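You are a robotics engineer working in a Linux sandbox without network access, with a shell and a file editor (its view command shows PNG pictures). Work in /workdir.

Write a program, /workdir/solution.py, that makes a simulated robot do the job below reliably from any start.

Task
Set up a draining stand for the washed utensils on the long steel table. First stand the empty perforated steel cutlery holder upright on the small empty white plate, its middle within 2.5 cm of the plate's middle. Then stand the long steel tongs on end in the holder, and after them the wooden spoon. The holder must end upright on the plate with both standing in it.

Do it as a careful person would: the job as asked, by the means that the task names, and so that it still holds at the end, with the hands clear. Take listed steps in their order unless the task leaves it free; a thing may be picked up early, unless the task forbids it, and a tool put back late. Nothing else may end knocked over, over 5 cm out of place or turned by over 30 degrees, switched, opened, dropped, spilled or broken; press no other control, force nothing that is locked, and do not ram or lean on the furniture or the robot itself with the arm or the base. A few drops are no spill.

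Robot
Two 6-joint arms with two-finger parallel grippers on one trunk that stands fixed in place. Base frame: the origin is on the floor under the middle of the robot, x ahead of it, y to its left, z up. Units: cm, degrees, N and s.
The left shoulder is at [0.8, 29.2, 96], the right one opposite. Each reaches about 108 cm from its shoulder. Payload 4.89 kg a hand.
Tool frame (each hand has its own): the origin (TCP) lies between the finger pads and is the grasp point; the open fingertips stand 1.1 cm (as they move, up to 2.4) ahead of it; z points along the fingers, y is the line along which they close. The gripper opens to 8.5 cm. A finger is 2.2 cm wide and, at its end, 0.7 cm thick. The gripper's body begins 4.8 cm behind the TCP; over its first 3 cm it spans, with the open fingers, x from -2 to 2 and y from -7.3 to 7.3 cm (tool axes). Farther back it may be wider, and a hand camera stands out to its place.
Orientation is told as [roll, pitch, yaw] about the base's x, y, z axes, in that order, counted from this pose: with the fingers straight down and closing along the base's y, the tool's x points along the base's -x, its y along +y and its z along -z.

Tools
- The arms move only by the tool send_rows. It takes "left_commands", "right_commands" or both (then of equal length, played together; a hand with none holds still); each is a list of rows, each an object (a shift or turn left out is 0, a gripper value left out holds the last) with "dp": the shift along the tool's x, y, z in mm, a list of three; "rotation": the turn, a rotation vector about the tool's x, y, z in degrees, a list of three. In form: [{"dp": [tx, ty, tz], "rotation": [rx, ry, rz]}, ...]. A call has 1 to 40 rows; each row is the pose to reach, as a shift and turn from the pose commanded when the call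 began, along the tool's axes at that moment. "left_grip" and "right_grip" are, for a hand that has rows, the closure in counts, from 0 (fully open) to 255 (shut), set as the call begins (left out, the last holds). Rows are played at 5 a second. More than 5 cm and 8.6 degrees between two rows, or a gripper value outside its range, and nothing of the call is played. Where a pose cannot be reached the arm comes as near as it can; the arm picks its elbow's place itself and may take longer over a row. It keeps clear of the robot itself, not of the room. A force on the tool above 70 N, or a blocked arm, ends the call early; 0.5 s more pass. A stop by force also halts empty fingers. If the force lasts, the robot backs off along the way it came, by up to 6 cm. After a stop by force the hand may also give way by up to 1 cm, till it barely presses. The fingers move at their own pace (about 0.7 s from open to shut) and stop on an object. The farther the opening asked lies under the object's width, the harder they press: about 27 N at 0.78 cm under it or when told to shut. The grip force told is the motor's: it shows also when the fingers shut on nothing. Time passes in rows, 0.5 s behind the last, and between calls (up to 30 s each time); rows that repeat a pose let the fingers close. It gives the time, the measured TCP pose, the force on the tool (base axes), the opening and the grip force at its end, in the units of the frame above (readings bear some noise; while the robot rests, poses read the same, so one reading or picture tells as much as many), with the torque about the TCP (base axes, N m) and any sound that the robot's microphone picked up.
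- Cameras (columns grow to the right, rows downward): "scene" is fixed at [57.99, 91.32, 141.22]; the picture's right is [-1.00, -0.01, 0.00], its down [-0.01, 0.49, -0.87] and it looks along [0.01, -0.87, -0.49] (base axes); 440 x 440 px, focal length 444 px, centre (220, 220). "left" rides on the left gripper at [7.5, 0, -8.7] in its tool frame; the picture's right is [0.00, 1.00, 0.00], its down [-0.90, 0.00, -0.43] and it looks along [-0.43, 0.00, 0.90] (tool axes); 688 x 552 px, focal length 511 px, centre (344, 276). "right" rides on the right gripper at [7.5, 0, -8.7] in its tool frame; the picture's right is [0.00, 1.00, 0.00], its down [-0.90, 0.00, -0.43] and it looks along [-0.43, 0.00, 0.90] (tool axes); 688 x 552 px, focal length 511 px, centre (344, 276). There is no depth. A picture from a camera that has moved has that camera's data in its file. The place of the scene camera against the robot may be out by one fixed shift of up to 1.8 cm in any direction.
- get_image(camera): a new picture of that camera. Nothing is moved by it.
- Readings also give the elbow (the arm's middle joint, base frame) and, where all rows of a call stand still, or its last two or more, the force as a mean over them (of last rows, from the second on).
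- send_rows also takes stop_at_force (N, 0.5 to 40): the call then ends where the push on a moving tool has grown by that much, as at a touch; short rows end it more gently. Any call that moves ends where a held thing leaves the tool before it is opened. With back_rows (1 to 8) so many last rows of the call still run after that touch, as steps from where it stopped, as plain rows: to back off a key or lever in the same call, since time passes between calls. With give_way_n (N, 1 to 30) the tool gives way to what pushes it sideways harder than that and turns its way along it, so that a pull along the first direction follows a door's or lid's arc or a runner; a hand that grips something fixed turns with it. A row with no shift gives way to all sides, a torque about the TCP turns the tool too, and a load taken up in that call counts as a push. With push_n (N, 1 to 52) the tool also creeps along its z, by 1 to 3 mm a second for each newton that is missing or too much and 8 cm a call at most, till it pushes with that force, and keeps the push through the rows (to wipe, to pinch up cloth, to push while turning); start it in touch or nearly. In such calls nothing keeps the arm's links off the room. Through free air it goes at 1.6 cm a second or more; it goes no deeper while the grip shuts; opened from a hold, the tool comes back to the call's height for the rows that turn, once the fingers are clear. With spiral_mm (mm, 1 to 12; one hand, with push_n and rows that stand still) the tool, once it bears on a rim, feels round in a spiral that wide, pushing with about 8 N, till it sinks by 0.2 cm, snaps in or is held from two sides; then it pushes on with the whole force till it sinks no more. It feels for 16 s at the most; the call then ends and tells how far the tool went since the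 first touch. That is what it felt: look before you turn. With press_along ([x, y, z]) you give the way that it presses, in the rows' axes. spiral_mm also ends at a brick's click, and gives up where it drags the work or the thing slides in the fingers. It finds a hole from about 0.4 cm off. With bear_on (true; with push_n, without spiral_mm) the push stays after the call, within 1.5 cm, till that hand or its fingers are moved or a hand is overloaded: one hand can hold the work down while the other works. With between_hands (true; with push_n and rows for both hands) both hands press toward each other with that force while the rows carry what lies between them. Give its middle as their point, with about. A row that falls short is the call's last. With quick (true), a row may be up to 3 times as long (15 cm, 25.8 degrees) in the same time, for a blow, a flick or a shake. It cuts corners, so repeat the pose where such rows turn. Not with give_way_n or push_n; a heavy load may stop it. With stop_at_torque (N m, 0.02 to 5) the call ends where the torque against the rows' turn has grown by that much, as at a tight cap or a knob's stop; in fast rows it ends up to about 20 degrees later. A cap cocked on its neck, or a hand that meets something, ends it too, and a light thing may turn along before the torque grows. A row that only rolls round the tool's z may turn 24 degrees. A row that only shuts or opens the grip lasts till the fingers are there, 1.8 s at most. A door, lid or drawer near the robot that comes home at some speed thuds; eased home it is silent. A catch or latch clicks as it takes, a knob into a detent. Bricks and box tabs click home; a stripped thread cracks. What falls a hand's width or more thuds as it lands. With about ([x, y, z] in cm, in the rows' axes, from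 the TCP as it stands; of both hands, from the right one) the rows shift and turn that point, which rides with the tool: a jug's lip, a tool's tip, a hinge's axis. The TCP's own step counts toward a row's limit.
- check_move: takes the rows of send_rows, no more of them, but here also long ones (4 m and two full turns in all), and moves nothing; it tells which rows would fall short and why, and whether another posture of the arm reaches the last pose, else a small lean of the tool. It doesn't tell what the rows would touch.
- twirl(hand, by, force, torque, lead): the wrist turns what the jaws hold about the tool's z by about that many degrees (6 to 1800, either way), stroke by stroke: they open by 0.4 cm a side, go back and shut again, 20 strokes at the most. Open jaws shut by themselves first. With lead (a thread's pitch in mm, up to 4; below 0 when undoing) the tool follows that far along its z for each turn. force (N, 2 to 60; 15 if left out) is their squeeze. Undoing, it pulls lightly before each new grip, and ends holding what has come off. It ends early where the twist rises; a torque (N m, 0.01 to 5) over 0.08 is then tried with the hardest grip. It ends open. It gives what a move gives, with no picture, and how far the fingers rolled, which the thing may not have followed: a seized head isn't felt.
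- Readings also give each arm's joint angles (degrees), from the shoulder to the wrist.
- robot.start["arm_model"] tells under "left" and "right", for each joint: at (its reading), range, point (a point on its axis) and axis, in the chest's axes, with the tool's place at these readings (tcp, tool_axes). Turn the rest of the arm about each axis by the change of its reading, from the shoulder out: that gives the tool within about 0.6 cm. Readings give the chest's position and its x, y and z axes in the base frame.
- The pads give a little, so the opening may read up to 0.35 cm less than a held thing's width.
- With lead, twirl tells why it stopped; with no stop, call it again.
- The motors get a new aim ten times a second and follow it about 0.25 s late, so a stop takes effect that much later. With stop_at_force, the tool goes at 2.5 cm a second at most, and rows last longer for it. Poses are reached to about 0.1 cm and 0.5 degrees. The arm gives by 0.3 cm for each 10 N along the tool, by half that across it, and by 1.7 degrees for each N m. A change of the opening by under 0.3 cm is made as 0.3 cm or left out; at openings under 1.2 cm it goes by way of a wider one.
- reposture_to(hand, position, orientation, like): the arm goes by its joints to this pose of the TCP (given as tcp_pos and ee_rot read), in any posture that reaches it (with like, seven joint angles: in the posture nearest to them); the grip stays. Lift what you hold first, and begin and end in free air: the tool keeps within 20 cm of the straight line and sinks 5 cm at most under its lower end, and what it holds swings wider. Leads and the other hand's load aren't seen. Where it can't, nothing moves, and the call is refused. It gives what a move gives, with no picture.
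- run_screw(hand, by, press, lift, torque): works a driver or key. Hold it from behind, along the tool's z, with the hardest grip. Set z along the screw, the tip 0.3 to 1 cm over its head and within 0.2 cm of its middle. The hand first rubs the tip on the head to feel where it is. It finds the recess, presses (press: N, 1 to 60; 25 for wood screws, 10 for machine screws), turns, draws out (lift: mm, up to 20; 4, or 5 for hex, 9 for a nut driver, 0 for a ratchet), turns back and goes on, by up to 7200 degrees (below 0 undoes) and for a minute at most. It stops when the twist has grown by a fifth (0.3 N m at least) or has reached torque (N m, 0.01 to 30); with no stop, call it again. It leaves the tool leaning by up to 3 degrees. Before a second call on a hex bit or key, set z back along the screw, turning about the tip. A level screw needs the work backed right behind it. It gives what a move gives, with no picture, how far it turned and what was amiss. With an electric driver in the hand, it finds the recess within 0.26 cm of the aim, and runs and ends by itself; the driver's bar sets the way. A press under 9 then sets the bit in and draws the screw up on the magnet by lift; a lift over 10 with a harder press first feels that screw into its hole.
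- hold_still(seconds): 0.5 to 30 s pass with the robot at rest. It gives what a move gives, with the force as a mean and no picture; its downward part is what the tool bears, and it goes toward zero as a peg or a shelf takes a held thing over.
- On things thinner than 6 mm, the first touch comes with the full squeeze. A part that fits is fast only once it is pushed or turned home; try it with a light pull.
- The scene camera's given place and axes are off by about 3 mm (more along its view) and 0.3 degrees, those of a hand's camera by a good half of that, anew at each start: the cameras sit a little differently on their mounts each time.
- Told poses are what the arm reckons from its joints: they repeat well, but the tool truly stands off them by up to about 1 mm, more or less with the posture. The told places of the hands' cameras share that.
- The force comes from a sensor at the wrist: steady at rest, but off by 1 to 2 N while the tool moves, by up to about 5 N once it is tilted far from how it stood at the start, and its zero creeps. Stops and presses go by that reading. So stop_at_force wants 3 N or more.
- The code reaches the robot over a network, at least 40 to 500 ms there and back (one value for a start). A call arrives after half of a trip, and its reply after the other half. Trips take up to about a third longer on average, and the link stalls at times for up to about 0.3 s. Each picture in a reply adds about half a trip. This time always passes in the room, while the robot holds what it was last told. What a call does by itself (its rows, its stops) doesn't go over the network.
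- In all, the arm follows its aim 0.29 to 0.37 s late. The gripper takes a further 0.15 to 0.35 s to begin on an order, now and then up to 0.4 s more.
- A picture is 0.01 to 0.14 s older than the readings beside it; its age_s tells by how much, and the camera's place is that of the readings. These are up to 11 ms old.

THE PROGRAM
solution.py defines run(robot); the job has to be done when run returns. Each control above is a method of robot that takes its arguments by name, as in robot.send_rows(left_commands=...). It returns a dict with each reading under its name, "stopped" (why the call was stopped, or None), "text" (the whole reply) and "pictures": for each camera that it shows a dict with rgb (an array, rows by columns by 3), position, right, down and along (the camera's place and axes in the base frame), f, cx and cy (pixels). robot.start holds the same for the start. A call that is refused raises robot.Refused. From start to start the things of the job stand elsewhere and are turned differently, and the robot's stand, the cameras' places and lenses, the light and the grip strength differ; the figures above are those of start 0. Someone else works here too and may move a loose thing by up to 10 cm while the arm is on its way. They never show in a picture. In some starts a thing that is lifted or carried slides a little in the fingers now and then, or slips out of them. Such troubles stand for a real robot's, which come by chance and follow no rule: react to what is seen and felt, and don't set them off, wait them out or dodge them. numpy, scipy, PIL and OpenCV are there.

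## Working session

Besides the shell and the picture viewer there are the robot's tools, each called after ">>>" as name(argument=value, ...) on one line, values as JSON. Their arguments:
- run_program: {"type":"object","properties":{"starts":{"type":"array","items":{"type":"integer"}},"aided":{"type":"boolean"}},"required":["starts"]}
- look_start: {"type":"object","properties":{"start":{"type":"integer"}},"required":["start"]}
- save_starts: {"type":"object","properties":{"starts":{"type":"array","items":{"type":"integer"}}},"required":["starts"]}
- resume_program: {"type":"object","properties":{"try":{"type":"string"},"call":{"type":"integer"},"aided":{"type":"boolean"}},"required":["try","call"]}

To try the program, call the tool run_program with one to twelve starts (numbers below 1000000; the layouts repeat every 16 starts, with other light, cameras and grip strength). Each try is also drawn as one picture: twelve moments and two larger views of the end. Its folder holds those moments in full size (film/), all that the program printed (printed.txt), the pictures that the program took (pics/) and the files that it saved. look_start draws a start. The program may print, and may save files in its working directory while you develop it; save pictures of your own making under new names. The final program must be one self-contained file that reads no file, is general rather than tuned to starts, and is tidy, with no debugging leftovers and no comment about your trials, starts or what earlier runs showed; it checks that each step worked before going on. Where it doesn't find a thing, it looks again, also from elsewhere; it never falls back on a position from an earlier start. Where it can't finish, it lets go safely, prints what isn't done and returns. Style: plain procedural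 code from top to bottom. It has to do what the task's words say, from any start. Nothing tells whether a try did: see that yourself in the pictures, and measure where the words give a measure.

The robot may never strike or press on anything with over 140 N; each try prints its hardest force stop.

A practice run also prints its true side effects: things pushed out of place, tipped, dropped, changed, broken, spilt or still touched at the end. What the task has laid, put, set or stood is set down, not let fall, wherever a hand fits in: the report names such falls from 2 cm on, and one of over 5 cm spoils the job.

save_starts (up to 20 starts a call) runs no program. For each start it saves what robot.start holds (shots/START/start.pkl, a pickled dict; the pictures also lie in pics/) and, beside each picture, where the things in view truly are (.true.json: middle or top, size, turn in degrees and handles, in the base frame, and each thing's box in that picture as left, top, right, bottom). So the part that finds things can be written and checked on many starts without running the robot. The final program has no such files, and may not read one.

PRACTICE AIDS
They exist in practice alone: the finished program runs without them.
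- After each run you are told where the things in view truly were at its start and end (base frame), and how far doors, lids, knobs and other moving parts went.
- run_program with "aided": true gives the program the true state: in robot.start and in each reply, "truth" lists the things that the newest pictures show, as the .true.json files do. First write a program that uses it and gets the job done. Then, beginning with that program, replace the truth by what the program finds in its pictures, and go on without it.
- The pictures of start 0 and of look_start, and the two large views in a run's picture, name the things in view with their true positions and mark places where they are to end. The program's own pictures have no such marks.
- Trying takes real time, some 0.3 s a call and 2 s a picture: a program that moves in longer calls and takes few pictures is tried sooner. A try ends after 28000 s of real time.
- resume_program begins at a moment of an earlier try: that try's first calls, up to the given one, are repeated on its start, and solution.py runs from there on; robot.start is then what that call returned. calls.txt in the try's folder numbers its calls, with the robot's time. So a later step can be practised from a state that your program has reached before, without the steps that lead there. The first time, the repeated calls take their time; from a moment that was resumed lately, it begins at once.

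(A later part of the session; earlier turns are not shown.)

```bash
cd /workdir; sed -n 330,800p dev/core.py; cat dev/harness.py; cat dev/build.sh
```

```text
        i, j = np.unravel_index(score.argmax(), score.shape)
        peaks.append((score[i, j], x[2 * i, 2 * j], y[2 * i, 2 * j], yaw))
    return np.array([lying(name, *peak[1:], base) for peak in sorted(peaks, reverse=True)[:4]])


def agreement(picture, name, poses, blur, above):
    """For each pose, how many points of the thing's outline lie on edges, and how many are in view."""
    shape = SHAPES[name]
    edges = shape["edges"]
    points = placed(poses, edges[:, :3])
    u, v, scale = project(picture, points)
    u_on, v_on, _ = project(picture, placed(poses, edges[:, :3] + 0.1 * edges[:, 4:]))
    along = np.exp(1j * np.arctan2(v_on - v, u_on - u))
    spots = u + 1j * v + 1j * along * edges[:, 3] * scale

    zoom = min(1.0, 11 * np.linalg.norm(points.mean((0, 1)) - picture["position"]) / picture["f"])
    image, free = [cv2.resize(picture[key], None, fx=zoom, fy=zoom, interpolation=cv2.INTER_AREA)
                   for key in (shape["channel"], "free")]
    field = ndimage.gaussian_filter(edge_field(cv2.GaussianBlur(image, (0, 0), 0.6)) * free, blur)
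    found = sample(np.dstack([field.real, field.imag, free]).astype(np.float32),
                   (spots.real + 0.5) * zoom - 0.5, (spots.imag + 0.5) * zoom - 0.5)
    found *= points[..., 2:] > above
    match = -((found[..., 0] - 1j * found[..., 1]) * along ** 2).real
    return match.sum(1), found[..., 2].sum(1)


def fit(pictures, name, guesses, spread, pivot=None, tries=600, above=0):
    """The pose near the guesses that suits the pictures best, and the share of the outline that matches in each.

    The spread is that of shifts along the thing's own axes and of turns about them, through the pivot.
    """
    pivot = pose([SHAPES[name]["middle"], 0, 0] if pivot is None else pivot)
    best = np.reshape(guesses, (-1, 4, 4))
    for blur, share in ((3, 1), (2.2, 0.5), (1.6, 0.25), (1.2, 0.12), (1.2, 0.05)):
        d = chance.normal(size=(tries, 6)) * spread * share
        nudges = pivot @ pose(d[:, :3], Rotation.from_rotvec(d[:, 3:], degrees=True).as_matrix()) @ np.linalg.inv(pivot)
        poses = np.vstack([best, best[chance.integers(len(best), size=tries)] @ nudges])
        match, visible = np.stack([agreement(picture, name, poses, blur, above) for picture in pictures], 1)
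        order = np.argsort((0.1 * visible - match).sum(0))
        best = poses[order[:12]]
    match, visible = match[:, order[0]], visible[:, order[0]]
    return best[0], (match / (visible + 3))[visible > max(10, 0.3 * visible.max())]


def refit(pictures, name, guesses):
    """The thing's pose if it rests near one of the guesses, else None."""
    T, shares = fit(pictures, name, guesses, [0.7, 0.7, 0, 0, 0, 1.5 if SHAPES[name]["middle"] else 0])
    return T if len(shares) and shares.mean() > SEEN else None


def find(pictures, name):
    """The pose of a thing that rests on the table, or of the holder on the plate; None if it isn't seen."""
    T = refit(pictures, name, search(pictures, name))
    if name == "holder" and T is not None and "plate" in world and apart(T, world["plate"]) < 6:
        T = refit(pictures, name, search(pictures, name, TABLE + PLATE_WELL))
    return T


def locate(robot, hand, name):
    """Look for a thing where it was last seen, then all along the table; True if it is found."""
    x = world["edge"] + 13
    last = middle(name, world[name])[1] if name in world else 30 * SIDE[hand]
    places = [(hand, last, 26), (hand, last, 42)]
    places += [(arm, y * SIDE[arm], 30) for arm in (hand, OTHER[hand]) for y in (5, 30, 55)]
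    for arm, y, slant in places:
        if arm != hand and y == 5 * SIDE[arm]:
            park(robot, hand)
        pictures = [look(robot, arm, viewpoint([x, y + aside, TABLE + 4], 0, slant + aside, 50)) for aside in (5, -5)]
        T = find(pictures, name)
        if T is not None:
            world[name] = T
            if arm != hand:
                park(robot, arm)
            return True
    return False


def relief(pictures):
    """Points on the sharp detail of the first picture, by stereo against the others."""
    first = pictures[0]
    fine = [cv2.GaussianBlur(p["grey"], (0, 0), 0.9) - cv2.GaussianBlur(p["grey"], (0, 0), 2.5) for p in pictures]
    v, u = np.indices(fine[0].shape)
    rays = first["along"] + ((u - first["cx"])[..., None] * first["right"]
                             + (v - first["cy"])[..., None] * first["down"]) / first["f"]
    corners = ([0, 0, -1, -1], [0, -1, 0, -1])
    frame = np.float32([u[corners], v[corners]]).T
    least, depth = np.full(u.shape, np.inf), np.zeros(u.shape)
    for distance in 1 / np.linspace(1 / 25, 1 / 170, 130):
        costs = []
        for picture, detail in zip(pictures[1:], fine[1:]):
            there = np.float32(project(picture, first["position"] + distance * rays[corners])[:2]).T
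            warped = cv2.warpPerspective(detail, cv2.getPerspectiveTransform(there, frame), u.shape[::-1])
            costs.append(cv2.GaussianBlur((warped - fine[0]) ** 2, (0, 0), 2.5)
                         / cv2.GaussianBlur(warped ** 2 + fine[0] ** 2 + 1e-5, (0, 0), 2.5))
        cost = (sum(costs) - 0.7 * np.max(costs, 0)) / (len(costs) - 0.7)
        depth[cost < least] = distance
        least = np.minimum(cost, least)
    sure = (least < 0.2) & (abs(fine[0]) > 0.025) & (cv2.erode(first["free"], np.ones((9, 9))) > 0.5)
    points = first["position"] + rays[sure] * depth[sure, None]
    points = points[points[:, 2] > TABLE - 0.8]
    return points[cKDTree(points).query_ball_point(points, 0.8, return_length=True) >= 15]


def survey(robot):
    """Find the table's edge, the four things and the clutter around them; gives the names of those not found."""
    pictures, clouds = [], []
    world["edge"] = 64.0
    for hand, y in (("right", -10), ("right", -45), ("left", 28)):
        V = viewpoint([world["edge"] + 15, y, TABLE], 0, 28, 58)
        shots = [look(robot, hand, shifted(V, [dx, dy, 0])) for dx, dy in ((0, 0), (3, -2), (1.5, 4), (-5, 2), (-2, -6))]
        clouds.append(relief(shots))
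        pictures += shots[2:]
        flat = np.vstack(clouds)
        flat = flat[flat[:, 2] < TABLE + 0.4, 0]
        if len(flat) > 100:
            counts, bins = np.histogram(flat, np.arange(45, 85, 0.5))
            world["edge"] = bins[np.convolve(counts, [1, 2, 1], "same").argmax()] + 0.25
    for name in SHAPES:
        T = find(pictures, name)
        if T is not None:
            world[name] = T
    missing = [name for name in SHAPES if name not in world and not locate(robot, "left", name)]

    points = np.unique(np.round(np.vstack(clouds) * 2), axis=0) / 2
    world["clutter"] = np.zeros((0, 3))
    own = cKDTree(obstacles()).query(points)[0] < 1.6
    world["clutter"] = points[~own & (points[:, 2] > TABLE + 1.2) & (points[:, 0] > world["edge"] - 3)]
    return missing


# ---------------------------------------------------------------- picking up

def reach_down(robot, hand, name, G, way_in, width):
    """Bring the open fingers round the thing, seeing on the way that it is still there; True if they are."""
    for distance in (15, 5, 0):
        if distance:
            arrived = move(robot, hand, [shifted(G, way_in * distance)], cm=3, width=width)
        elif name == "holder":
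            arrived = not feel(robot, hand, [G], 0.4, 4)
        else:
            arrived = not feel(robot, hand, [shifted(G, way_in)], 0.4, 5)
            arrived = arrived and feel(robot, hand, [shifted(G, UP * 0.4), shifted(G, -UP * 0.7)], 0.08, 4)
            arrived = arrived and tool(hand)[2, 3] < G[2, 3] + 0.45
            move(robot, hand, [shifted(tool(hand), UP * 0.2)])
        T = refit([look(robot, hand)], name, world[name])
        if not arrived or T is None:
            return False
        offset = middle(name, T) - middle(name, world[name])
        if abs(offset @ G[:3, 1]) > 0.8 or (distance == 15 and np.linalg.norm(offset) > 1.5):
            return False
        if distance:
            G = shifted(G, G[:3, 1] * [1, 1, 0] * (offset @ G[:3, 1]))
            world[name] = shifted(world[name], G[:3, 1] * [1, 1, 0] * (offset @ G[:3, 1]))
    return True


def back_out(robot, hand, way_in, distance):
    T = tool(hand)
    move(robot, hand, [shifted(T, way_in * 4)], cm=1.5)
    move(robot, hand, [shifted(T, way_in * distance)])


# ---------------------------------------------------------------- the holder

def rim_grip(hand, T, swing=0):
    """The tool pose that pinches the holder's wall on the arm's own side, the fingers tilted along the rim."""
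    azimuth = outward(hand, T[:3, 3]) + swing
    ahead, out = level(azimuth), level(azimuth + 90 * SIDE[hand])
    wall = unit(-UP - 0.074 * out)
    z = wall * np.cos(np.radians(25)) + ahead * np.sin(np.radians(25))
    return pose(T[:3, 3] + out * 5.42 + wall * 1.5 - z * 0.3, axes(z * (ahead @ z) - ahead, z))


def plate_view(hand):
    return viewpoint(world["plate"][:3, 3] + [0, -5 * SIDE[hand], 5], -45 * SIDE[hand], 40, 48)


def pick_holder(robot, hand):
    """Pinch the holder's rim; gives the swing of the grip, or None if the holder isn't held."""
    points = obstacles("holder")
    for swing in (0, 20, -20, 40, -40, 60, -60):
        G = rim_grip(hand, world["holder"], swing)
        way = [shifted(G, UP * 22), G]
        if hand_gap(way, 4.5, points) > 1 and reachable(robot, hand, way):
            break
    else:
        return None
    move(robot, hand, way[:1], width=4.5)
    if reach_down(robot, hand, "holder", G, UP, 4.5):
        grip(robot, hand, 0)
        if holds(hand, "holder"):
            return swing
        grip(robot, hand, 4.5)
    back_out(robot, hand, UP, CARRY - tool(hand)[2, 3])
    return None


def carry_holder(robot, hand, swing):
    """Carry the held holder over the plate and set it down there; False if it left the fingers on the way."""
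    start = tool(hand)
    across = start[:3, 1] * [1, 1, 0]
    held = np.linalg.inv(start) @ pose(world["holder"][:3, 3], axes(np.cross(across, UP), UP))
    if not move(robot, hand, [shifted(start, UP * 3.5)], cm=0.8):
        return False
    for _ in range(5):
        goal = lying("holder", *world["plate"][:2, 3], 0, TABLE + PLATE_WELL)
        across = rim_grip(hand, goal, swing)[:3, 1] * [1, 1, 0]
        G = pose(goal[:3, 3], axes(np.cross(across, UP), UP)) @ np.linalg.inv(held)
        T, over = tool(hand), shifted(G, UP * 3)
        if apart(T, over) < 0.6 and np.linalg.norm(rotvec(T[:3, :3].T @ over[:3, :3])) < 3:
            break
        way = [over]
        if thing_gap([T @ held, over @ held], "holder", cKDTree(world["clutter"])) < 1.5:
            way = [shifted(P, [world["edge"] + 10 - P[0, 3], 0, 0]) for P in (T, over)] + way
        move(robot, hand, way, cm=2, degrees=4)
        if not holds(hand, "holder"):
            return False
        picture = look(robot, OTHER[hand])
        world["plate"] = next(T for T in (find([picture], "plate"), world["plate"]) if T is not None)
        pivot = np.linalg.inv(held)[:3, 3]
        T, shares = fit([picture, look(robot, hand)], "holder", tool(hand) @ held, [0.8, 0.1, 0.5, 1, 4, 3], pivot, 800)
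        if len(shares) and shares.mean() > SEEN:
            held = np.linalg.inv(tool(hand)) @ T
    feel(robot, hand, [shifted(G, -UP * 1.5)], 0.12, 4)
    return True


def holder_offset(robot, hand):
    """Look at the holder and the plate with both hands; the distance between their middles, if both are seen."""
    pictures = [look(robot, arm, plate_view(arm)) for arm in (hand, OTHER[hand])]
    for name in ("plate", "holder"):
        T = find(pictures, name)
        if T is None:
            return np.inf
        world[name] = T
    return apart(world["holder"], world["plate"])


def stand_holder(robot):
    """Stand the holder on the middle of the plate; True if it stands there."""
    hand = "left" if world["holder"][1, 3] >= world["plate"][1, 3] - 6 else "right"
    for _ in range(6):
        move(robot, OTHER[hand], [plate_view(OTHER[hand])], width=OPEN)
        swing = pick_holder(robot, hand)
        if swing is not None:
            set_down = carry_holder(robot, hand, swing)
            grip(robot, hand, 3.5)
            back_out(robot, hand, UP, CARRY - tool(hand)[2, 3])
            if set_down and holder_offset(robot, hand) < 1.2:
                return True
        park(robot, OTHER[hand])
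        if not locate(robot, hand, "holder"):
            return False
    return holder_offset(robot, hand) < 2


# ---------------------------------------------------------------- the utensils

def rod_grip(name, T, arm, s, roll, width):
    """The tool pose that pinches a lying utensil s cm from its foot, and the utensil's pose in the shut fingers.

    The tongs are taken by one arm. The hand leans to the utensil's top, so that it points down once that stands.
    """
    splay = arm * TONGS_SPREAD if name == "tongs" else 0
    along = level(heading(T[:3, 0]) + splay)
    point = T[:3, 3] + along * s + T[:3, 1] * 0.05 * splay
    z = -along * np.sin(np.radians(20)) - UP * np.cos(np.radians(20))
    R = turn(along, roll) @ axes(z * (along @ z) - along, z)
    lowest = 1.1 * abs(R[2, 0]) + (width / 2 + 0.7) * abs(R[2, 1])
    G = pose(point - R[:, 2] * (2.4 + (TABLE + lowest - point[2]) / -R[2, 2]), R)
    return G, point, along


def way_out(name, G, held, T):
    """Hand poses that draw a pinched utensil out from under things and lift it, or None."""
    points = obstacles(name)
    points = points[np.linalg.norm(points[:, :2] - G[:2, 3], axis=1) < 38]
    tree = cKDTree(points)
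    overhead = cKDTree(points[points[:, 2] > TABLE + 2.5, :2])
    options = []
    for dx, dy, yaw in itertools.product(np.arange(-12, 3.1, 1), np.arange(-10, 12.1, 2), range(-20, 21, 4)):
        low = shifted(turned(T, G[:3, 3], UP, yaw), [dx, dy, 2.6])
        gap = overhead.query(placed(low, SHAPES[name]["body"][::2])[:, :2], distance_upper_bound=4)[0].min()
        inside = middle(name, low)[0] - world["edge"]
        if gap > 1.2 and inside > min(3.5, middle(name, T)[0] - world["edge"]):
            cost = 0.3 * np.hypot(dx, dy) + 0.05 * abs(yaw) + 1.2 * max(0, 6.5 - inside) - 3 * min(gap, 2.2)
            options.append((cost, len(options), low))
    for _, _, low in sorted(options)[:40]:
        L = low @ np.linalg.inv(held)
        way = [shifted(G, UP * 2.4), L, shifted(L, UP * (CARRY - L[2, 3]))]
        if thing_gap([P @ held for P in way], name, tree) > 0.7 and hand_gap([G] + way, 1, points) > 0.8:
            return way
    return None


def plan_pick(robot, hand, name):
    """A grip on the lying utensil and a way out for it. With a steep roll it only serves to shift the utensil."""
    T, points = world[name], obstacles(name)
    best, width, arms = (18.5, 2.4, (1, -1)) if name == "tongs" else (19.5, 3.6, (0,))
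    options = []
    for arm, s, roll in itertools.product(arms, (0, 1.5, -1.5, 3, -4, -7), (0, 5, 10, 15, 24, 32, 40)):
        for sign in (1, -1) if roll else (1,):
            only_shift = roll > 15 or s < -2
            opening = width - 0.7 * only_shift
            G, point, along = rod_grip(name, T, arm, best + s, sign * roll, opening)
            cost = 0.5 * abs(s) + 0.2 * roll + 4 * only_shift + 0.1 * point[0]
            options.append((cost, len(options), G, point, along, sign * roll, opening, only_shift))
    for _, _, G, point, along, roll, opening, only_shift in sorted(options):
        if hand_gap([backed(G, 30), backed(G, 2.5)], opening, points) < 0.9 or hand_gap([G], opening, points) < 0.5:
            continue
        held = np.linalg.inv(shifted(G, UP * 0.15)) @ turned(T, point, along, roll)
        way = way_out(name, G, held, T)
        if way and reachable(robot, hand, [backed(G, 30), G] + way):
            return G, opening, held, way, only_shift
    return None


def lay_back(robot, hand, way):
    """Take the held utensil back along the way it was lifted, lay it on the table and let go."""
    move(robot, hand, [way[2]], cm=3, degrees=6)
    if not feel(robot, hand, [way[1]], 0.5, 5):
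        feel(robot, hand, [shifted(way[1], -UP * 4)], 0.12, 4)
    grip(robot, hand, now[hand + "_gripper_width"] + 1.5)
    back_out(robot, hand, UP, CARRY - tool(hand)[2, 3])


def pick_utensil(robot, hand, name):
    """Pinch the lying utensil and lift it clear; gives its pose in the hand and the way it went, or None."""
    plan = plan_pick(robot, hand, name)
    if plan is None:
        return None
    G, opening, held, way, only_shift = plan
    move(robot, hand, [backed(G, 30)], width=opening)
    if reach_down(robot, hand, name, G, -G[:3, 2], opening):
        grip(robot, hand, 0)
    if not holds(hand, name):
        grip(robot, hand, opening)
        back_out(robot, hand, -G[:3, 2], 30)
        return None
    move(robot, hand, way[:2], cm=0.8, degrees=3)
    if only_shift and holds(hand, name):
        lay_back(robot, hand, [way[1]] * 3)
        return None
    if holds(hand, name):
        move(robot, hand, [shifted(way[1], UP * 5)], cm=0.8)
    if holds(hand, name):
        move(robot, hand, way[2:], cm=2.5)
    if holds(hand, name):
        return held, way
    rest = [P for P in way[1:] if P[2, 3] > tool(hand)[2, 3] - 0.5]
    move(robot, hand, rest or way[2:], cm=2.5)
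    return None


def upright(name, held, foot, mouth, azimuth):
    """The utensil's pose from its foot through a point of the holder's mouth, held from the given azimuth."""
    side = -np.linalg.inv(held)[2, 2] * level(azimuth)
    return pose(foot, axes(mouth - foot, side))


def stand_options(hand, name):
    """Ways to put a utensil in: cost, then foot, entry and resting point at the rim, then the hand's azimuth."""
    rim = world["holder"][:3, 3]
    floor, radial = rim - UP * HOLDER_DEPTH, outward(hand, rim)
    for swing in (0, 12, -12, 24, -24, 36, -36):
        azimuth = radial + swing
        if name == "tongs":
            d = level(azimuth)
            yield 0.03 * abs(swing - 12 * SIDE[hand]), floor + 1.9 * d, rim + 1.0 * d, rim + 3.45 * d, azimuth
            continue
        for lean, aside in itertools.product(range(0, 360, 15), (0, 1.2, -1.2, 2.2, -2.2)):
            d, off = level(lean), level(lean + 90) * aside
            back, front = np.sqrt(2.9 ** 2 - aside ** 2), np.sqrt(3.9 ** 2 - aside ** 2)
            yield (0.02 * abs(swing) + 0.5 * abs(aside), floor + off - back * d, rim + off + (front - 2.5) * d,
                   rim + off + front * d, azimuth)


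def stand_way(name, held, option):
    """Hand poses from over the holder's mouth down to where the utensil leans on the rim."""
    _, foot, entry, rest, azimuth = option
    going_in, resting = upright(name, held, foot, entry, azimuth), upright(name, held, foot, rest, azimuth)
    way = [shifted(going_in, (entry - foot) * 1.3), shifted(going_in, (entry - foot) * 0.3), shifted(resting, UP * 1.5), resting]
    return [T @ np.linalg.inv(held) for T in way]


def plan_stand(robot, hand, name, held, tried):
    """The way in that keeps the hand and the utensil best clear of the rim, the other utensil and the clutter."""
    near = obstacles(name, "holder", "plate")
    near = near[np.linalg.norm(near[:, :2] - world["holder"][:2, 3], axis=1) < 40]
    tree = cKDTree(near)
    points = np.vstack([near, placed(world["holder"], SHAPES["holder"]["body"])])
    ranked = []
    for option in stand_options(hand, name):
        way = stand_way(name, held, option)
        if way[-1][2, 2] < -0.15 and all(np.linalg.norm(option[1] - foot) > 1.5 for foot in tried):
            gap = thing_gap([T @ held for T in way], name, tree)
            ranked.append((option[0] - 4 * min(gap, 1.5), len(ranked), gap, option, way))
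    checked = []
    for cost, index, gap, option, way in sorted(ranked)[:40]:
        room = hand_gap(way + [backed(way[-1], 8)], SHAPES[name]["pinch"][1] + 0.8, points)
        if gap > 0.15 and room > 0.3:
            checked.append((cost - 3 * min(room, 1.5), index, option, way))
    return next((option for _, _, option, way in sorted(checked) if reachable(robot, hand, way)), None)


def side_view(hand):
    """Where the free hand watches from, square to the hand that works."""
    rim = world["holder"][:3, 3]
    return viewpoint(rim + UP * 12, outward(OTHER[hand], rim) - 90 * SIDE[hand], 62, 54)


def in_hand(picture, hand, name, held):
    """The utensil's pose in the fingers as the picture shows it, or as before if it isn't made out."""
    pivot = np.linalg.inv(held)[:3, 3]
    above = world["holder"][2, 3]
    T, shares = fit([picture], name, tool(hand) @ held, [1.5, 0.05, 0.3, 2, 6, 0.5], pivot, 1500, above)
    return np.linalg.inv(tool(hand)) @ T if len(shares) and shares.mean() > SEEN else held


def put_in(robot, hand, name, held):
    """Stand the held utensil in the holder and let go; False if it is still in the hand."""
    tried = []
    for _ in range(4):
        option = plan_stand(robot, hand, name, held, tried)
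        if option is None:
            return False
        move(robot, hand, [shifted(stand_way(name, held, option)[0], UP * 2)], cm=2.5, degrees=5)
        if not holds(hand, name):
            return True
        picture = look(robot, OTHER[hand])
        holder = refit([picture], "holder", world["holder"])
        if holder is None:
            return False
        moved = apart(holder, world["holder"]) > 0.8
        world["holder"] = holder if moved else world["holder"]
        before, held = held, in_hand(picture, hand, name, held)
        if moved or np.linalg.norm(held[:3, 3] - before[:3, 3]) > 2.5:
            continue

        way = stand_way(name, held, option)
        move(robot, hand, way[:1], cm=1, degrees=3)
        if not feel(robot, hand, way[1:3], 0.45, 4):
            feel(robot, hand, [shifted(way[3], -UP * 2)], 0.08, 3)
        if holds(hand, name) and (tool(hand) @ held)[2, 3] > option[1][2] + 0.8:
            held = in_hand(look(robot, OTHER[hand]), hand, name, held)
        if holds(hand, name) and (tool(hand) @ held)[2, 3] > option[1][2] + 1.3:
            tried.append(option[1])
            move(robot, hand, [P for P in way[1::-1] if P[2, 3] > tool(hand)[2, 3]] or way[:1], cm=1.5, degrees=3)
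            continue

        world[name] = tool(hand) @ held
        grip(robot, hand, SHAPES[name]["pinch"][1] + 0.8)
        T = tool(hand)
        move(robot, hand, [backed(T, 5)], cm=0.5)
        move(robot, hand, [backed(T, 12), shifted(backed(T, 18), UP * 12)])
        return True
    return False


def leaning_guesses(name, count=12000):
    """Poses in which a utensil may stand in the holder."""
    rim = world["holder"][:3, 3]
    foot = rim - UP * HOLDER_DEPTH + level(chance.uniform(0, 360, count)) * 3.6 * np.sqrt(chance.random((count, 1)))
    side = chance.uniform(0, 360, count)
    mouth = rim + level(side) * (3.7 if name == "tongs" else 4.3) * np.minimum(chance.uniform(0.2, 3, (count, 1)), 1)
    spin = chance.normal(0, 8, count) if name == "tongs" else chance.uniform(0, 360, count)
    return pose(foot, axes(mouth - foot, level(side + spin)))


def stands_in_holder(pictures, name):
    """Whether the pictures all show the utensil standing on the holder's floor; notes its pose if so."""


# ================= practice harness (not part of the final program)
import builtins, pickle, time, traceback
_F=open('out.txt','w'); LOG=[]; TRUTH={}
def log(*a): builtins.print(*a,file=_F,flush=True)
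np.set_printoptions(precision=2,suppress=True,linewidth=200)
NAMES={'plate':'side plate','holder':'cutlery holder','tongs':'long tongs','spoon':'wooden spoon'}
def _tr(name):
    t=TRUTH.get(NAMES[name]); return t and (t['centre'],t.get('yaw'),t.get('tilt'),t.get('foot_top_z'))
def _short(v):
    if isinstance(v,np.ndarray) and v.shape==(4,4): return f'<{v[:3,3]} x{v[:3,0]}>'
    if isinstance(v,np.ndarray): return str(v) if v.size<8 else f'arr{v.shape}'
    if isinstance(v,dict): return 'pic'
    if isinstance(v,(list,tuple)): return '['+','.join(_short(k) for k in v[:6])+']'
    if isinstance(v,float): return '%.2f'%v
    return str(v) if isinstance(v,(str,int,bool,np.bool_,type(None))) else ''
def _wrap(fn,args=True):
    f=globals()[fn]
    def g(*a,**k):
        t=time.process_time(); r=f(*a,**k)
        names=[x for x in a if isinstance(x,str)]
        log(f"  {fn}{names} -> {_short(r)} cpu {time.process_time()-t:.1f}",*[_tr(n) for n in names if n in NAMES and fn in('fit','stands_in_holder','put_in','reach_down')])
        return r
    globals()[fn]=g
for fn in 'fit plan_pick plan_stand reach_down pick_holder carry_holder holder_offset locate put_in stands_in_holder reachable lay_back survey'.split(): _wrap(fn)
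_play=play
def play(robot,hand,poses,width=None,**o):
    r=_play(robot,hand,poses,width,**o)
    for t in now.get('truth') or []: TRUTH[t['name']]=t
    E=np.linalg.inv(poses[-1])@tool(hand); e=np.linalg.norm(E[:3,3])
    log(f"t={now['time']} {hand[0]} {now[hand+'_tcp_pos']} {now[hand+'_ee_rot']} w {now[hand+'_gripper_width']} F {now[hand+'_contact_force']}",o or '',('ERR %.1f q %s'%(e,now[hand+'_joint angles'])) if e>0.4 and r else '',('STOP '+now['stopped'][:70]) if now['stopped'] else '',[l for l in now['text'].split('\n') if 'sound' in l or 'thud' in l] or '')
    return r
def look(robot,hand,T=None):
    import sys
    if T is not None: move(robot,hand,[T],width=OPEN)
    r=robot.get_image(camera=hand); p=r['pictures'][hand]
    for t in r.get('truth') or []: TRUTH[t['name']]=t
    f=sys._getframe(1); tag=f.f_code.co_name if f.f_code.co_name[0]!='<' else f.f_back.f_code.co_name
    LOG.append(dict(tag=tag,cam=hand,truth=r.get('truth'),pic=dict(p),tools={h:tool(h) for h in SIDE},widths={h:now[h+'_gripper_width'] for h in SIDE},world={k:v for k,v in world.items() if k!='clutter'}))
    log('  pic',len(LOG)-1,tag,hand)
    return prepared(p,tool(hand),now[hand+'_gripper_width'])
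_run=run
def run(robot):
    try: _run(robot)
    except Exception: log(traceback.format_exc()); raise
    finally:
        for l in LOG: l['pic']['rgb']=cv2.imencode('.png',l['pic']['rgb'])[1]
        pickle.dump(LOG,open('log.pkl','wb')); pickle.dump(world,open('world.pkl','wb'))
        log('END',[(n,_tr(n)) for n in NAMES])
cd /workdir/dev; cat core.py harness.py > ../solution.py
```

```bash
cd /workdir; sed -n '/^def stands_in_holder/,$p' dev/core.py; cat dev/tv.py dev/show.py dev/t1.py dev/t4.py
```

```text
def stands_in_holder(pictures, name):
    """Whether the pictures all show the utensil standing on the holder's floor; notes its pose if so."""
    rim = world["holder"][:3, 3]
    guesses = np.vstack([leaning_guesses(name), world[name][None]])
    T, shares = fit(pictures, name, guesses, [0.8, 0.4, 0.4, 15, 2.5, 2.5], tries=1500, above=rim[2])
    T, shares = fit(pictures, name, T, [3, 0.1, 0.1, 60 if name == "spoon" else 5, 0.3, 0.3], tries=1500, above=rim[2])
    foot = T[:3, 3] - rim + UP * HOLDER_DEPTH
    if len(shares) < 2 or shares.min() < 0.6 * SEEN or shares.mean() < 0.85 * SEEN:
        return False
    if np.linalg.norm(foot[:2]) > RIM or abs(foot[2]) > 4 or T[2, 0] < 0.75:
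        return False
    world[name] = T
    return True


def inspect(robot, names):
    """Look at the stand with both hands, again from elsewhere if need be; gives the utensils that stand in it."""
    found = []
    for azimuth, slant in ((55, 55), (30, 65), (75, 45)):
        target = world["holder"][:3, 3] + UP * 5
        pictures = [look(robot, hand, viewpoint(target, -azimuth * SIDE[hand], slant, 50)) for hand in SIDE]
        for name in ("plate", "holder"):
            T = refit(pictures, name, world[name])
            T = find(pictures, name) if T is None else T
            world[name] = world[name] if T is None else T
        found += [name for name in names if name not in found and stands_in_holder(pictures, name)]
        if T is not None and len(found) == len(names):
            break
    return found


def stand_utensil(robot, name):
    """Stand a utensil on end in the holder; True if it stands there."""
    for _ in range(8):
        hand = "left" if middle(name, world[name])[1] > world["holder"][1, 3] else "right"
        move(robot, OTHER[hand], [side_view(OTHER[hand])], width=OPEN)
        if not locate(robot, hand, name):
            return False
        lay = world[name]
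        picked = pick_utensil(robot, hand, name)
        if picked is None:
            continue
        held, way = picked
        if not put_in(robot, hand, name, held):
            lay_back(robot, hand, way)
        if name in inspect(robot, [name]):
            return True
        world[name] = lay
    return False


# ---------------------------------------------------------------- the job

def run(robot):
    now.update(robot.start)
    missing = survey(robot)
    if missing:
        print("Nothing is done. Not found:", ", ".join(missing))
    elif not stand_holder(robot):
        print("Not done: the holder isn't on the plate, and the tongs and the spoon aren't in it.")
    elif not stand_utensil(robot, "tongs"):
        print("Not done: the tongs and the spoon aren't in the holder.")
    elif not stand_utensil(robot, "spoon"):
        print("Not done: the spoon isn't in the holder.")
    else:
        found = inspect(robot, ["tongs", "spoon"])
        print(f"In the holder: {found}; it is {apart(world['holder'], world['plate']):.1f} cm off the plate's middle.")
    for hand in SIDE:
        park(robot, hand)
import sys,time
from show import *
import core
from core import *
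np.set_printoptions(precision=2,suppress=True,linewidth=200)
NAMES={'plate':'side plate','holder':'cutlery holder','tongs':'long tongs','spoon':'wooden spoon'}
def pic_of(l): return prepared(l['pic'],l['tools'][l['cam']],l['widths'][l['cam']])
def pics_of(L): return [pic_of(l) for l in L]
def truth_of(L,name):
    for l in L[::-1]:
        for t in l['truth'] or []:
            if t['name']==NAMES[name]: return t
def true_pose(t,name):
    c=np.array(t['centre']);base=TABLE
    if name=='spoon': c=c-level(t['yaw'])*17.2
    if name=='tongs': c=c-level(t['yaw'])*15.65+level(t['yaw']+90)*1.75
    if name=='holder': base=t['foot_top_z'][0]
    return lying(name,c[0],c[1],t['yaw'],base)
def draw(pic,name,T,col=(255,0,0),im=None):
    e=SHAPES[name]['edges'];P=placed(T,e[:,:3]);Q=placed(T,e[:,:3]+0.1*e[:,4:])
    u,v,s=project(pic,P);u2,v2,_=project(pic,Q);t=(u2-u)+1j*(v2-v);t/=abs(t)
    n=1j*t*e[:,3]*s
    im=pic['rgb'].copy() if im is None else im
    for a,b in zip(u+n.real,v+n.imag):
        if abs(a)<2000 and abs(b)<2000: cv2.circle(im,(int(round(a)),int(round(b))),1,col,-1)
    return im
import sys,pickle,cv2,numpy as np,glob,re
def loadlog(run):
    L=pickle.load(open(glob.glob(f'/workdir/runs/{run}*/log.pkl')[0],'rb'))
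    for l in L: l['pic']['rgb']=cv2.imdecode(l['pic']['rgb'],1)
    return L
def sheet(ims,cols,sc,names=None,out='/workdir/dev/t.png'):
    o=[]
    H=max(i.shape[0] for i in ims); W=max(i.shape[1] for i in ims)
    for k,i in enumerate(ims):
        c=np.zeros((H,W,3),np.uint8); c[:i.shape[0],:i.shape[1]]=i if i.ndim==3 else i[...,None]
        c=cv2.resize(c,None,fx=sc,fy=sc,interpolation=cv2.INTER_AREA if sc<1 else cv2.INTER_CUBIC)
        if names: cv2.putText(c,names[k],(3,14),0,0.5,(255,255,0),1)
        o.append(c)
    while len(o)%cols: o.append(np.zeros_like(o[0]))
    cv2.imwrite(out,np.vstack([np.hstack(o[i:i+cols]) for i in range(0,len(o),cols)])[...,::-1])
if __name__=='__main__':
    ims=[];nm=[]
    for run in sys.argv[4:]:
        for k,l in enumerate(loadlog(run)):
            if re.search(sys.argv[3],f"{k}:{l['tag']}_{l['cam']}"): ims.append(l['pic']['rgb']); nm.append(f"{run} {k}:{l['tag']}_{l['cam']}")
    sheet(ims,int(sys.argv[1]),float(sys.argv[2]),nm)
from tv import *
for run in ('006_start2','006_start3','004_start0','006_start1'):
    L=loadlog(run)
    for k,l in enumerate(L):
        name=l['tag'].split('_')[0]
        if l['tag'] in('holder_pre','holder_near','tongs_pre','spoon_pre'):
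            T0=true_pose(truth_of(L[:k+1],name),name);p=pic_of(l)
            T,sh=fit([p],name,T0,[0.4,0.4,0,0,0,1.2]);T2,sh2=fit([p],name,shifted(T0,[3,2,0]),[0.4,0.4,0,0,0,1.2])
            print(run,k,l['tag'],middle(name,T)-middle(name,T0),sh,'| wrong',middle(name,T2)-middle(name,T0),sh2)
        if l['tag'].endswith('stood2') and L[k-1]['tag']==l['tag']:
            P=pics_of(L[k-1:k+1]);world['holder']=true_pose(truth_of(L[:k+1],'holder'),'holder')
            for n in('tongs','spoon'):
                t=time.time();T,sh=fit(P,n,leaning_guesses(n),[0.8,0.4,0.4,15,2.5,2.5],tries=1500,above=99)
                T,sh=fit(P,n,T,[3,.1,.1,60 if n=='spoon' else 5,.3,.3],tries=1500,above=99)
                tr=truth_of(L[:k+1],n)
                print(run,k,l['tag'],n,sh,'foot',T[:3,3]-world['holder'][:3,3],'tilt %.0f'%np.degrees(np.arccos(T[2,0])),middle(n,T),tr['centre'],tr['foot_top_z'],'%.1f'%(time.time()-t))
from tv import *
import pickle,glob
W=pickle.load(open(glob.glob(f'../runs/{sys.argv[1]}*/world.pkl')[0],'rb'));world.update(W)
L=loadlog(sys.argv[1]);world['tongs']=true_pose(truth_of(L[:10],'tongs'),'tongs')
cm=cv2.applyColorMap(np.arange(256,dtype=np.uint8)[:,None],cv2.COLORMAP_TURBO)[:,0,::-1]
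sc=18;im=np.full((40*sc,75*sc,3),255,np.uint8)
def px(p): return int((p[1]+78)*sc),int((p[0]-58)*sc)
P=obstacles('tongs')
for x in range(60,100,5): cv2.line(im,px([x,-80]),px([x,0]),(220,220,220));cv2.putText(im,str(x),px([x,-78]),0,0.4,(0,0,0))
for y in range(-75,0,5): cv2.line(im,px([50,y]),px([100,y]),(220,220,220));cv2.putText(im,str(y),px([59,y]),0,0.4,(0,0,0))
for p in P[np.argsort(P[:,2])]: cv2.circle(im,px(p),3,[int(c) for c in cm[int(np.clip((p[2]-85)/35*255,0,255))]],-1)
cv2.line(im,px([world['edge'],-80]),px([world['edge'],0]),(0,0,0),2);print(world['edge'])
for p in placed(world['tongs'],SHAPES['tongs']['body']): cv2.circle(im,px(p),2,(0,0,0),-1)
core.reachable=lambda *a:True
t=time.time();G,o,held,way,only=plan_pick(None,'right','tongs');print(time.time()-t,G[:3,3],G[:3,1],only)
for T,col in zip(way[1:],[(255,0,0),(255,0,255),(0,0,255),(0,150,0)]):
    print(T[:3,3],T[:3,1])
    for p in placed(T@held,SHAPES['tongs']['body']): cv2.circle(im,px(p),2,col,-1)
cv2.imwrite('t.png',im[...,::-1])
```

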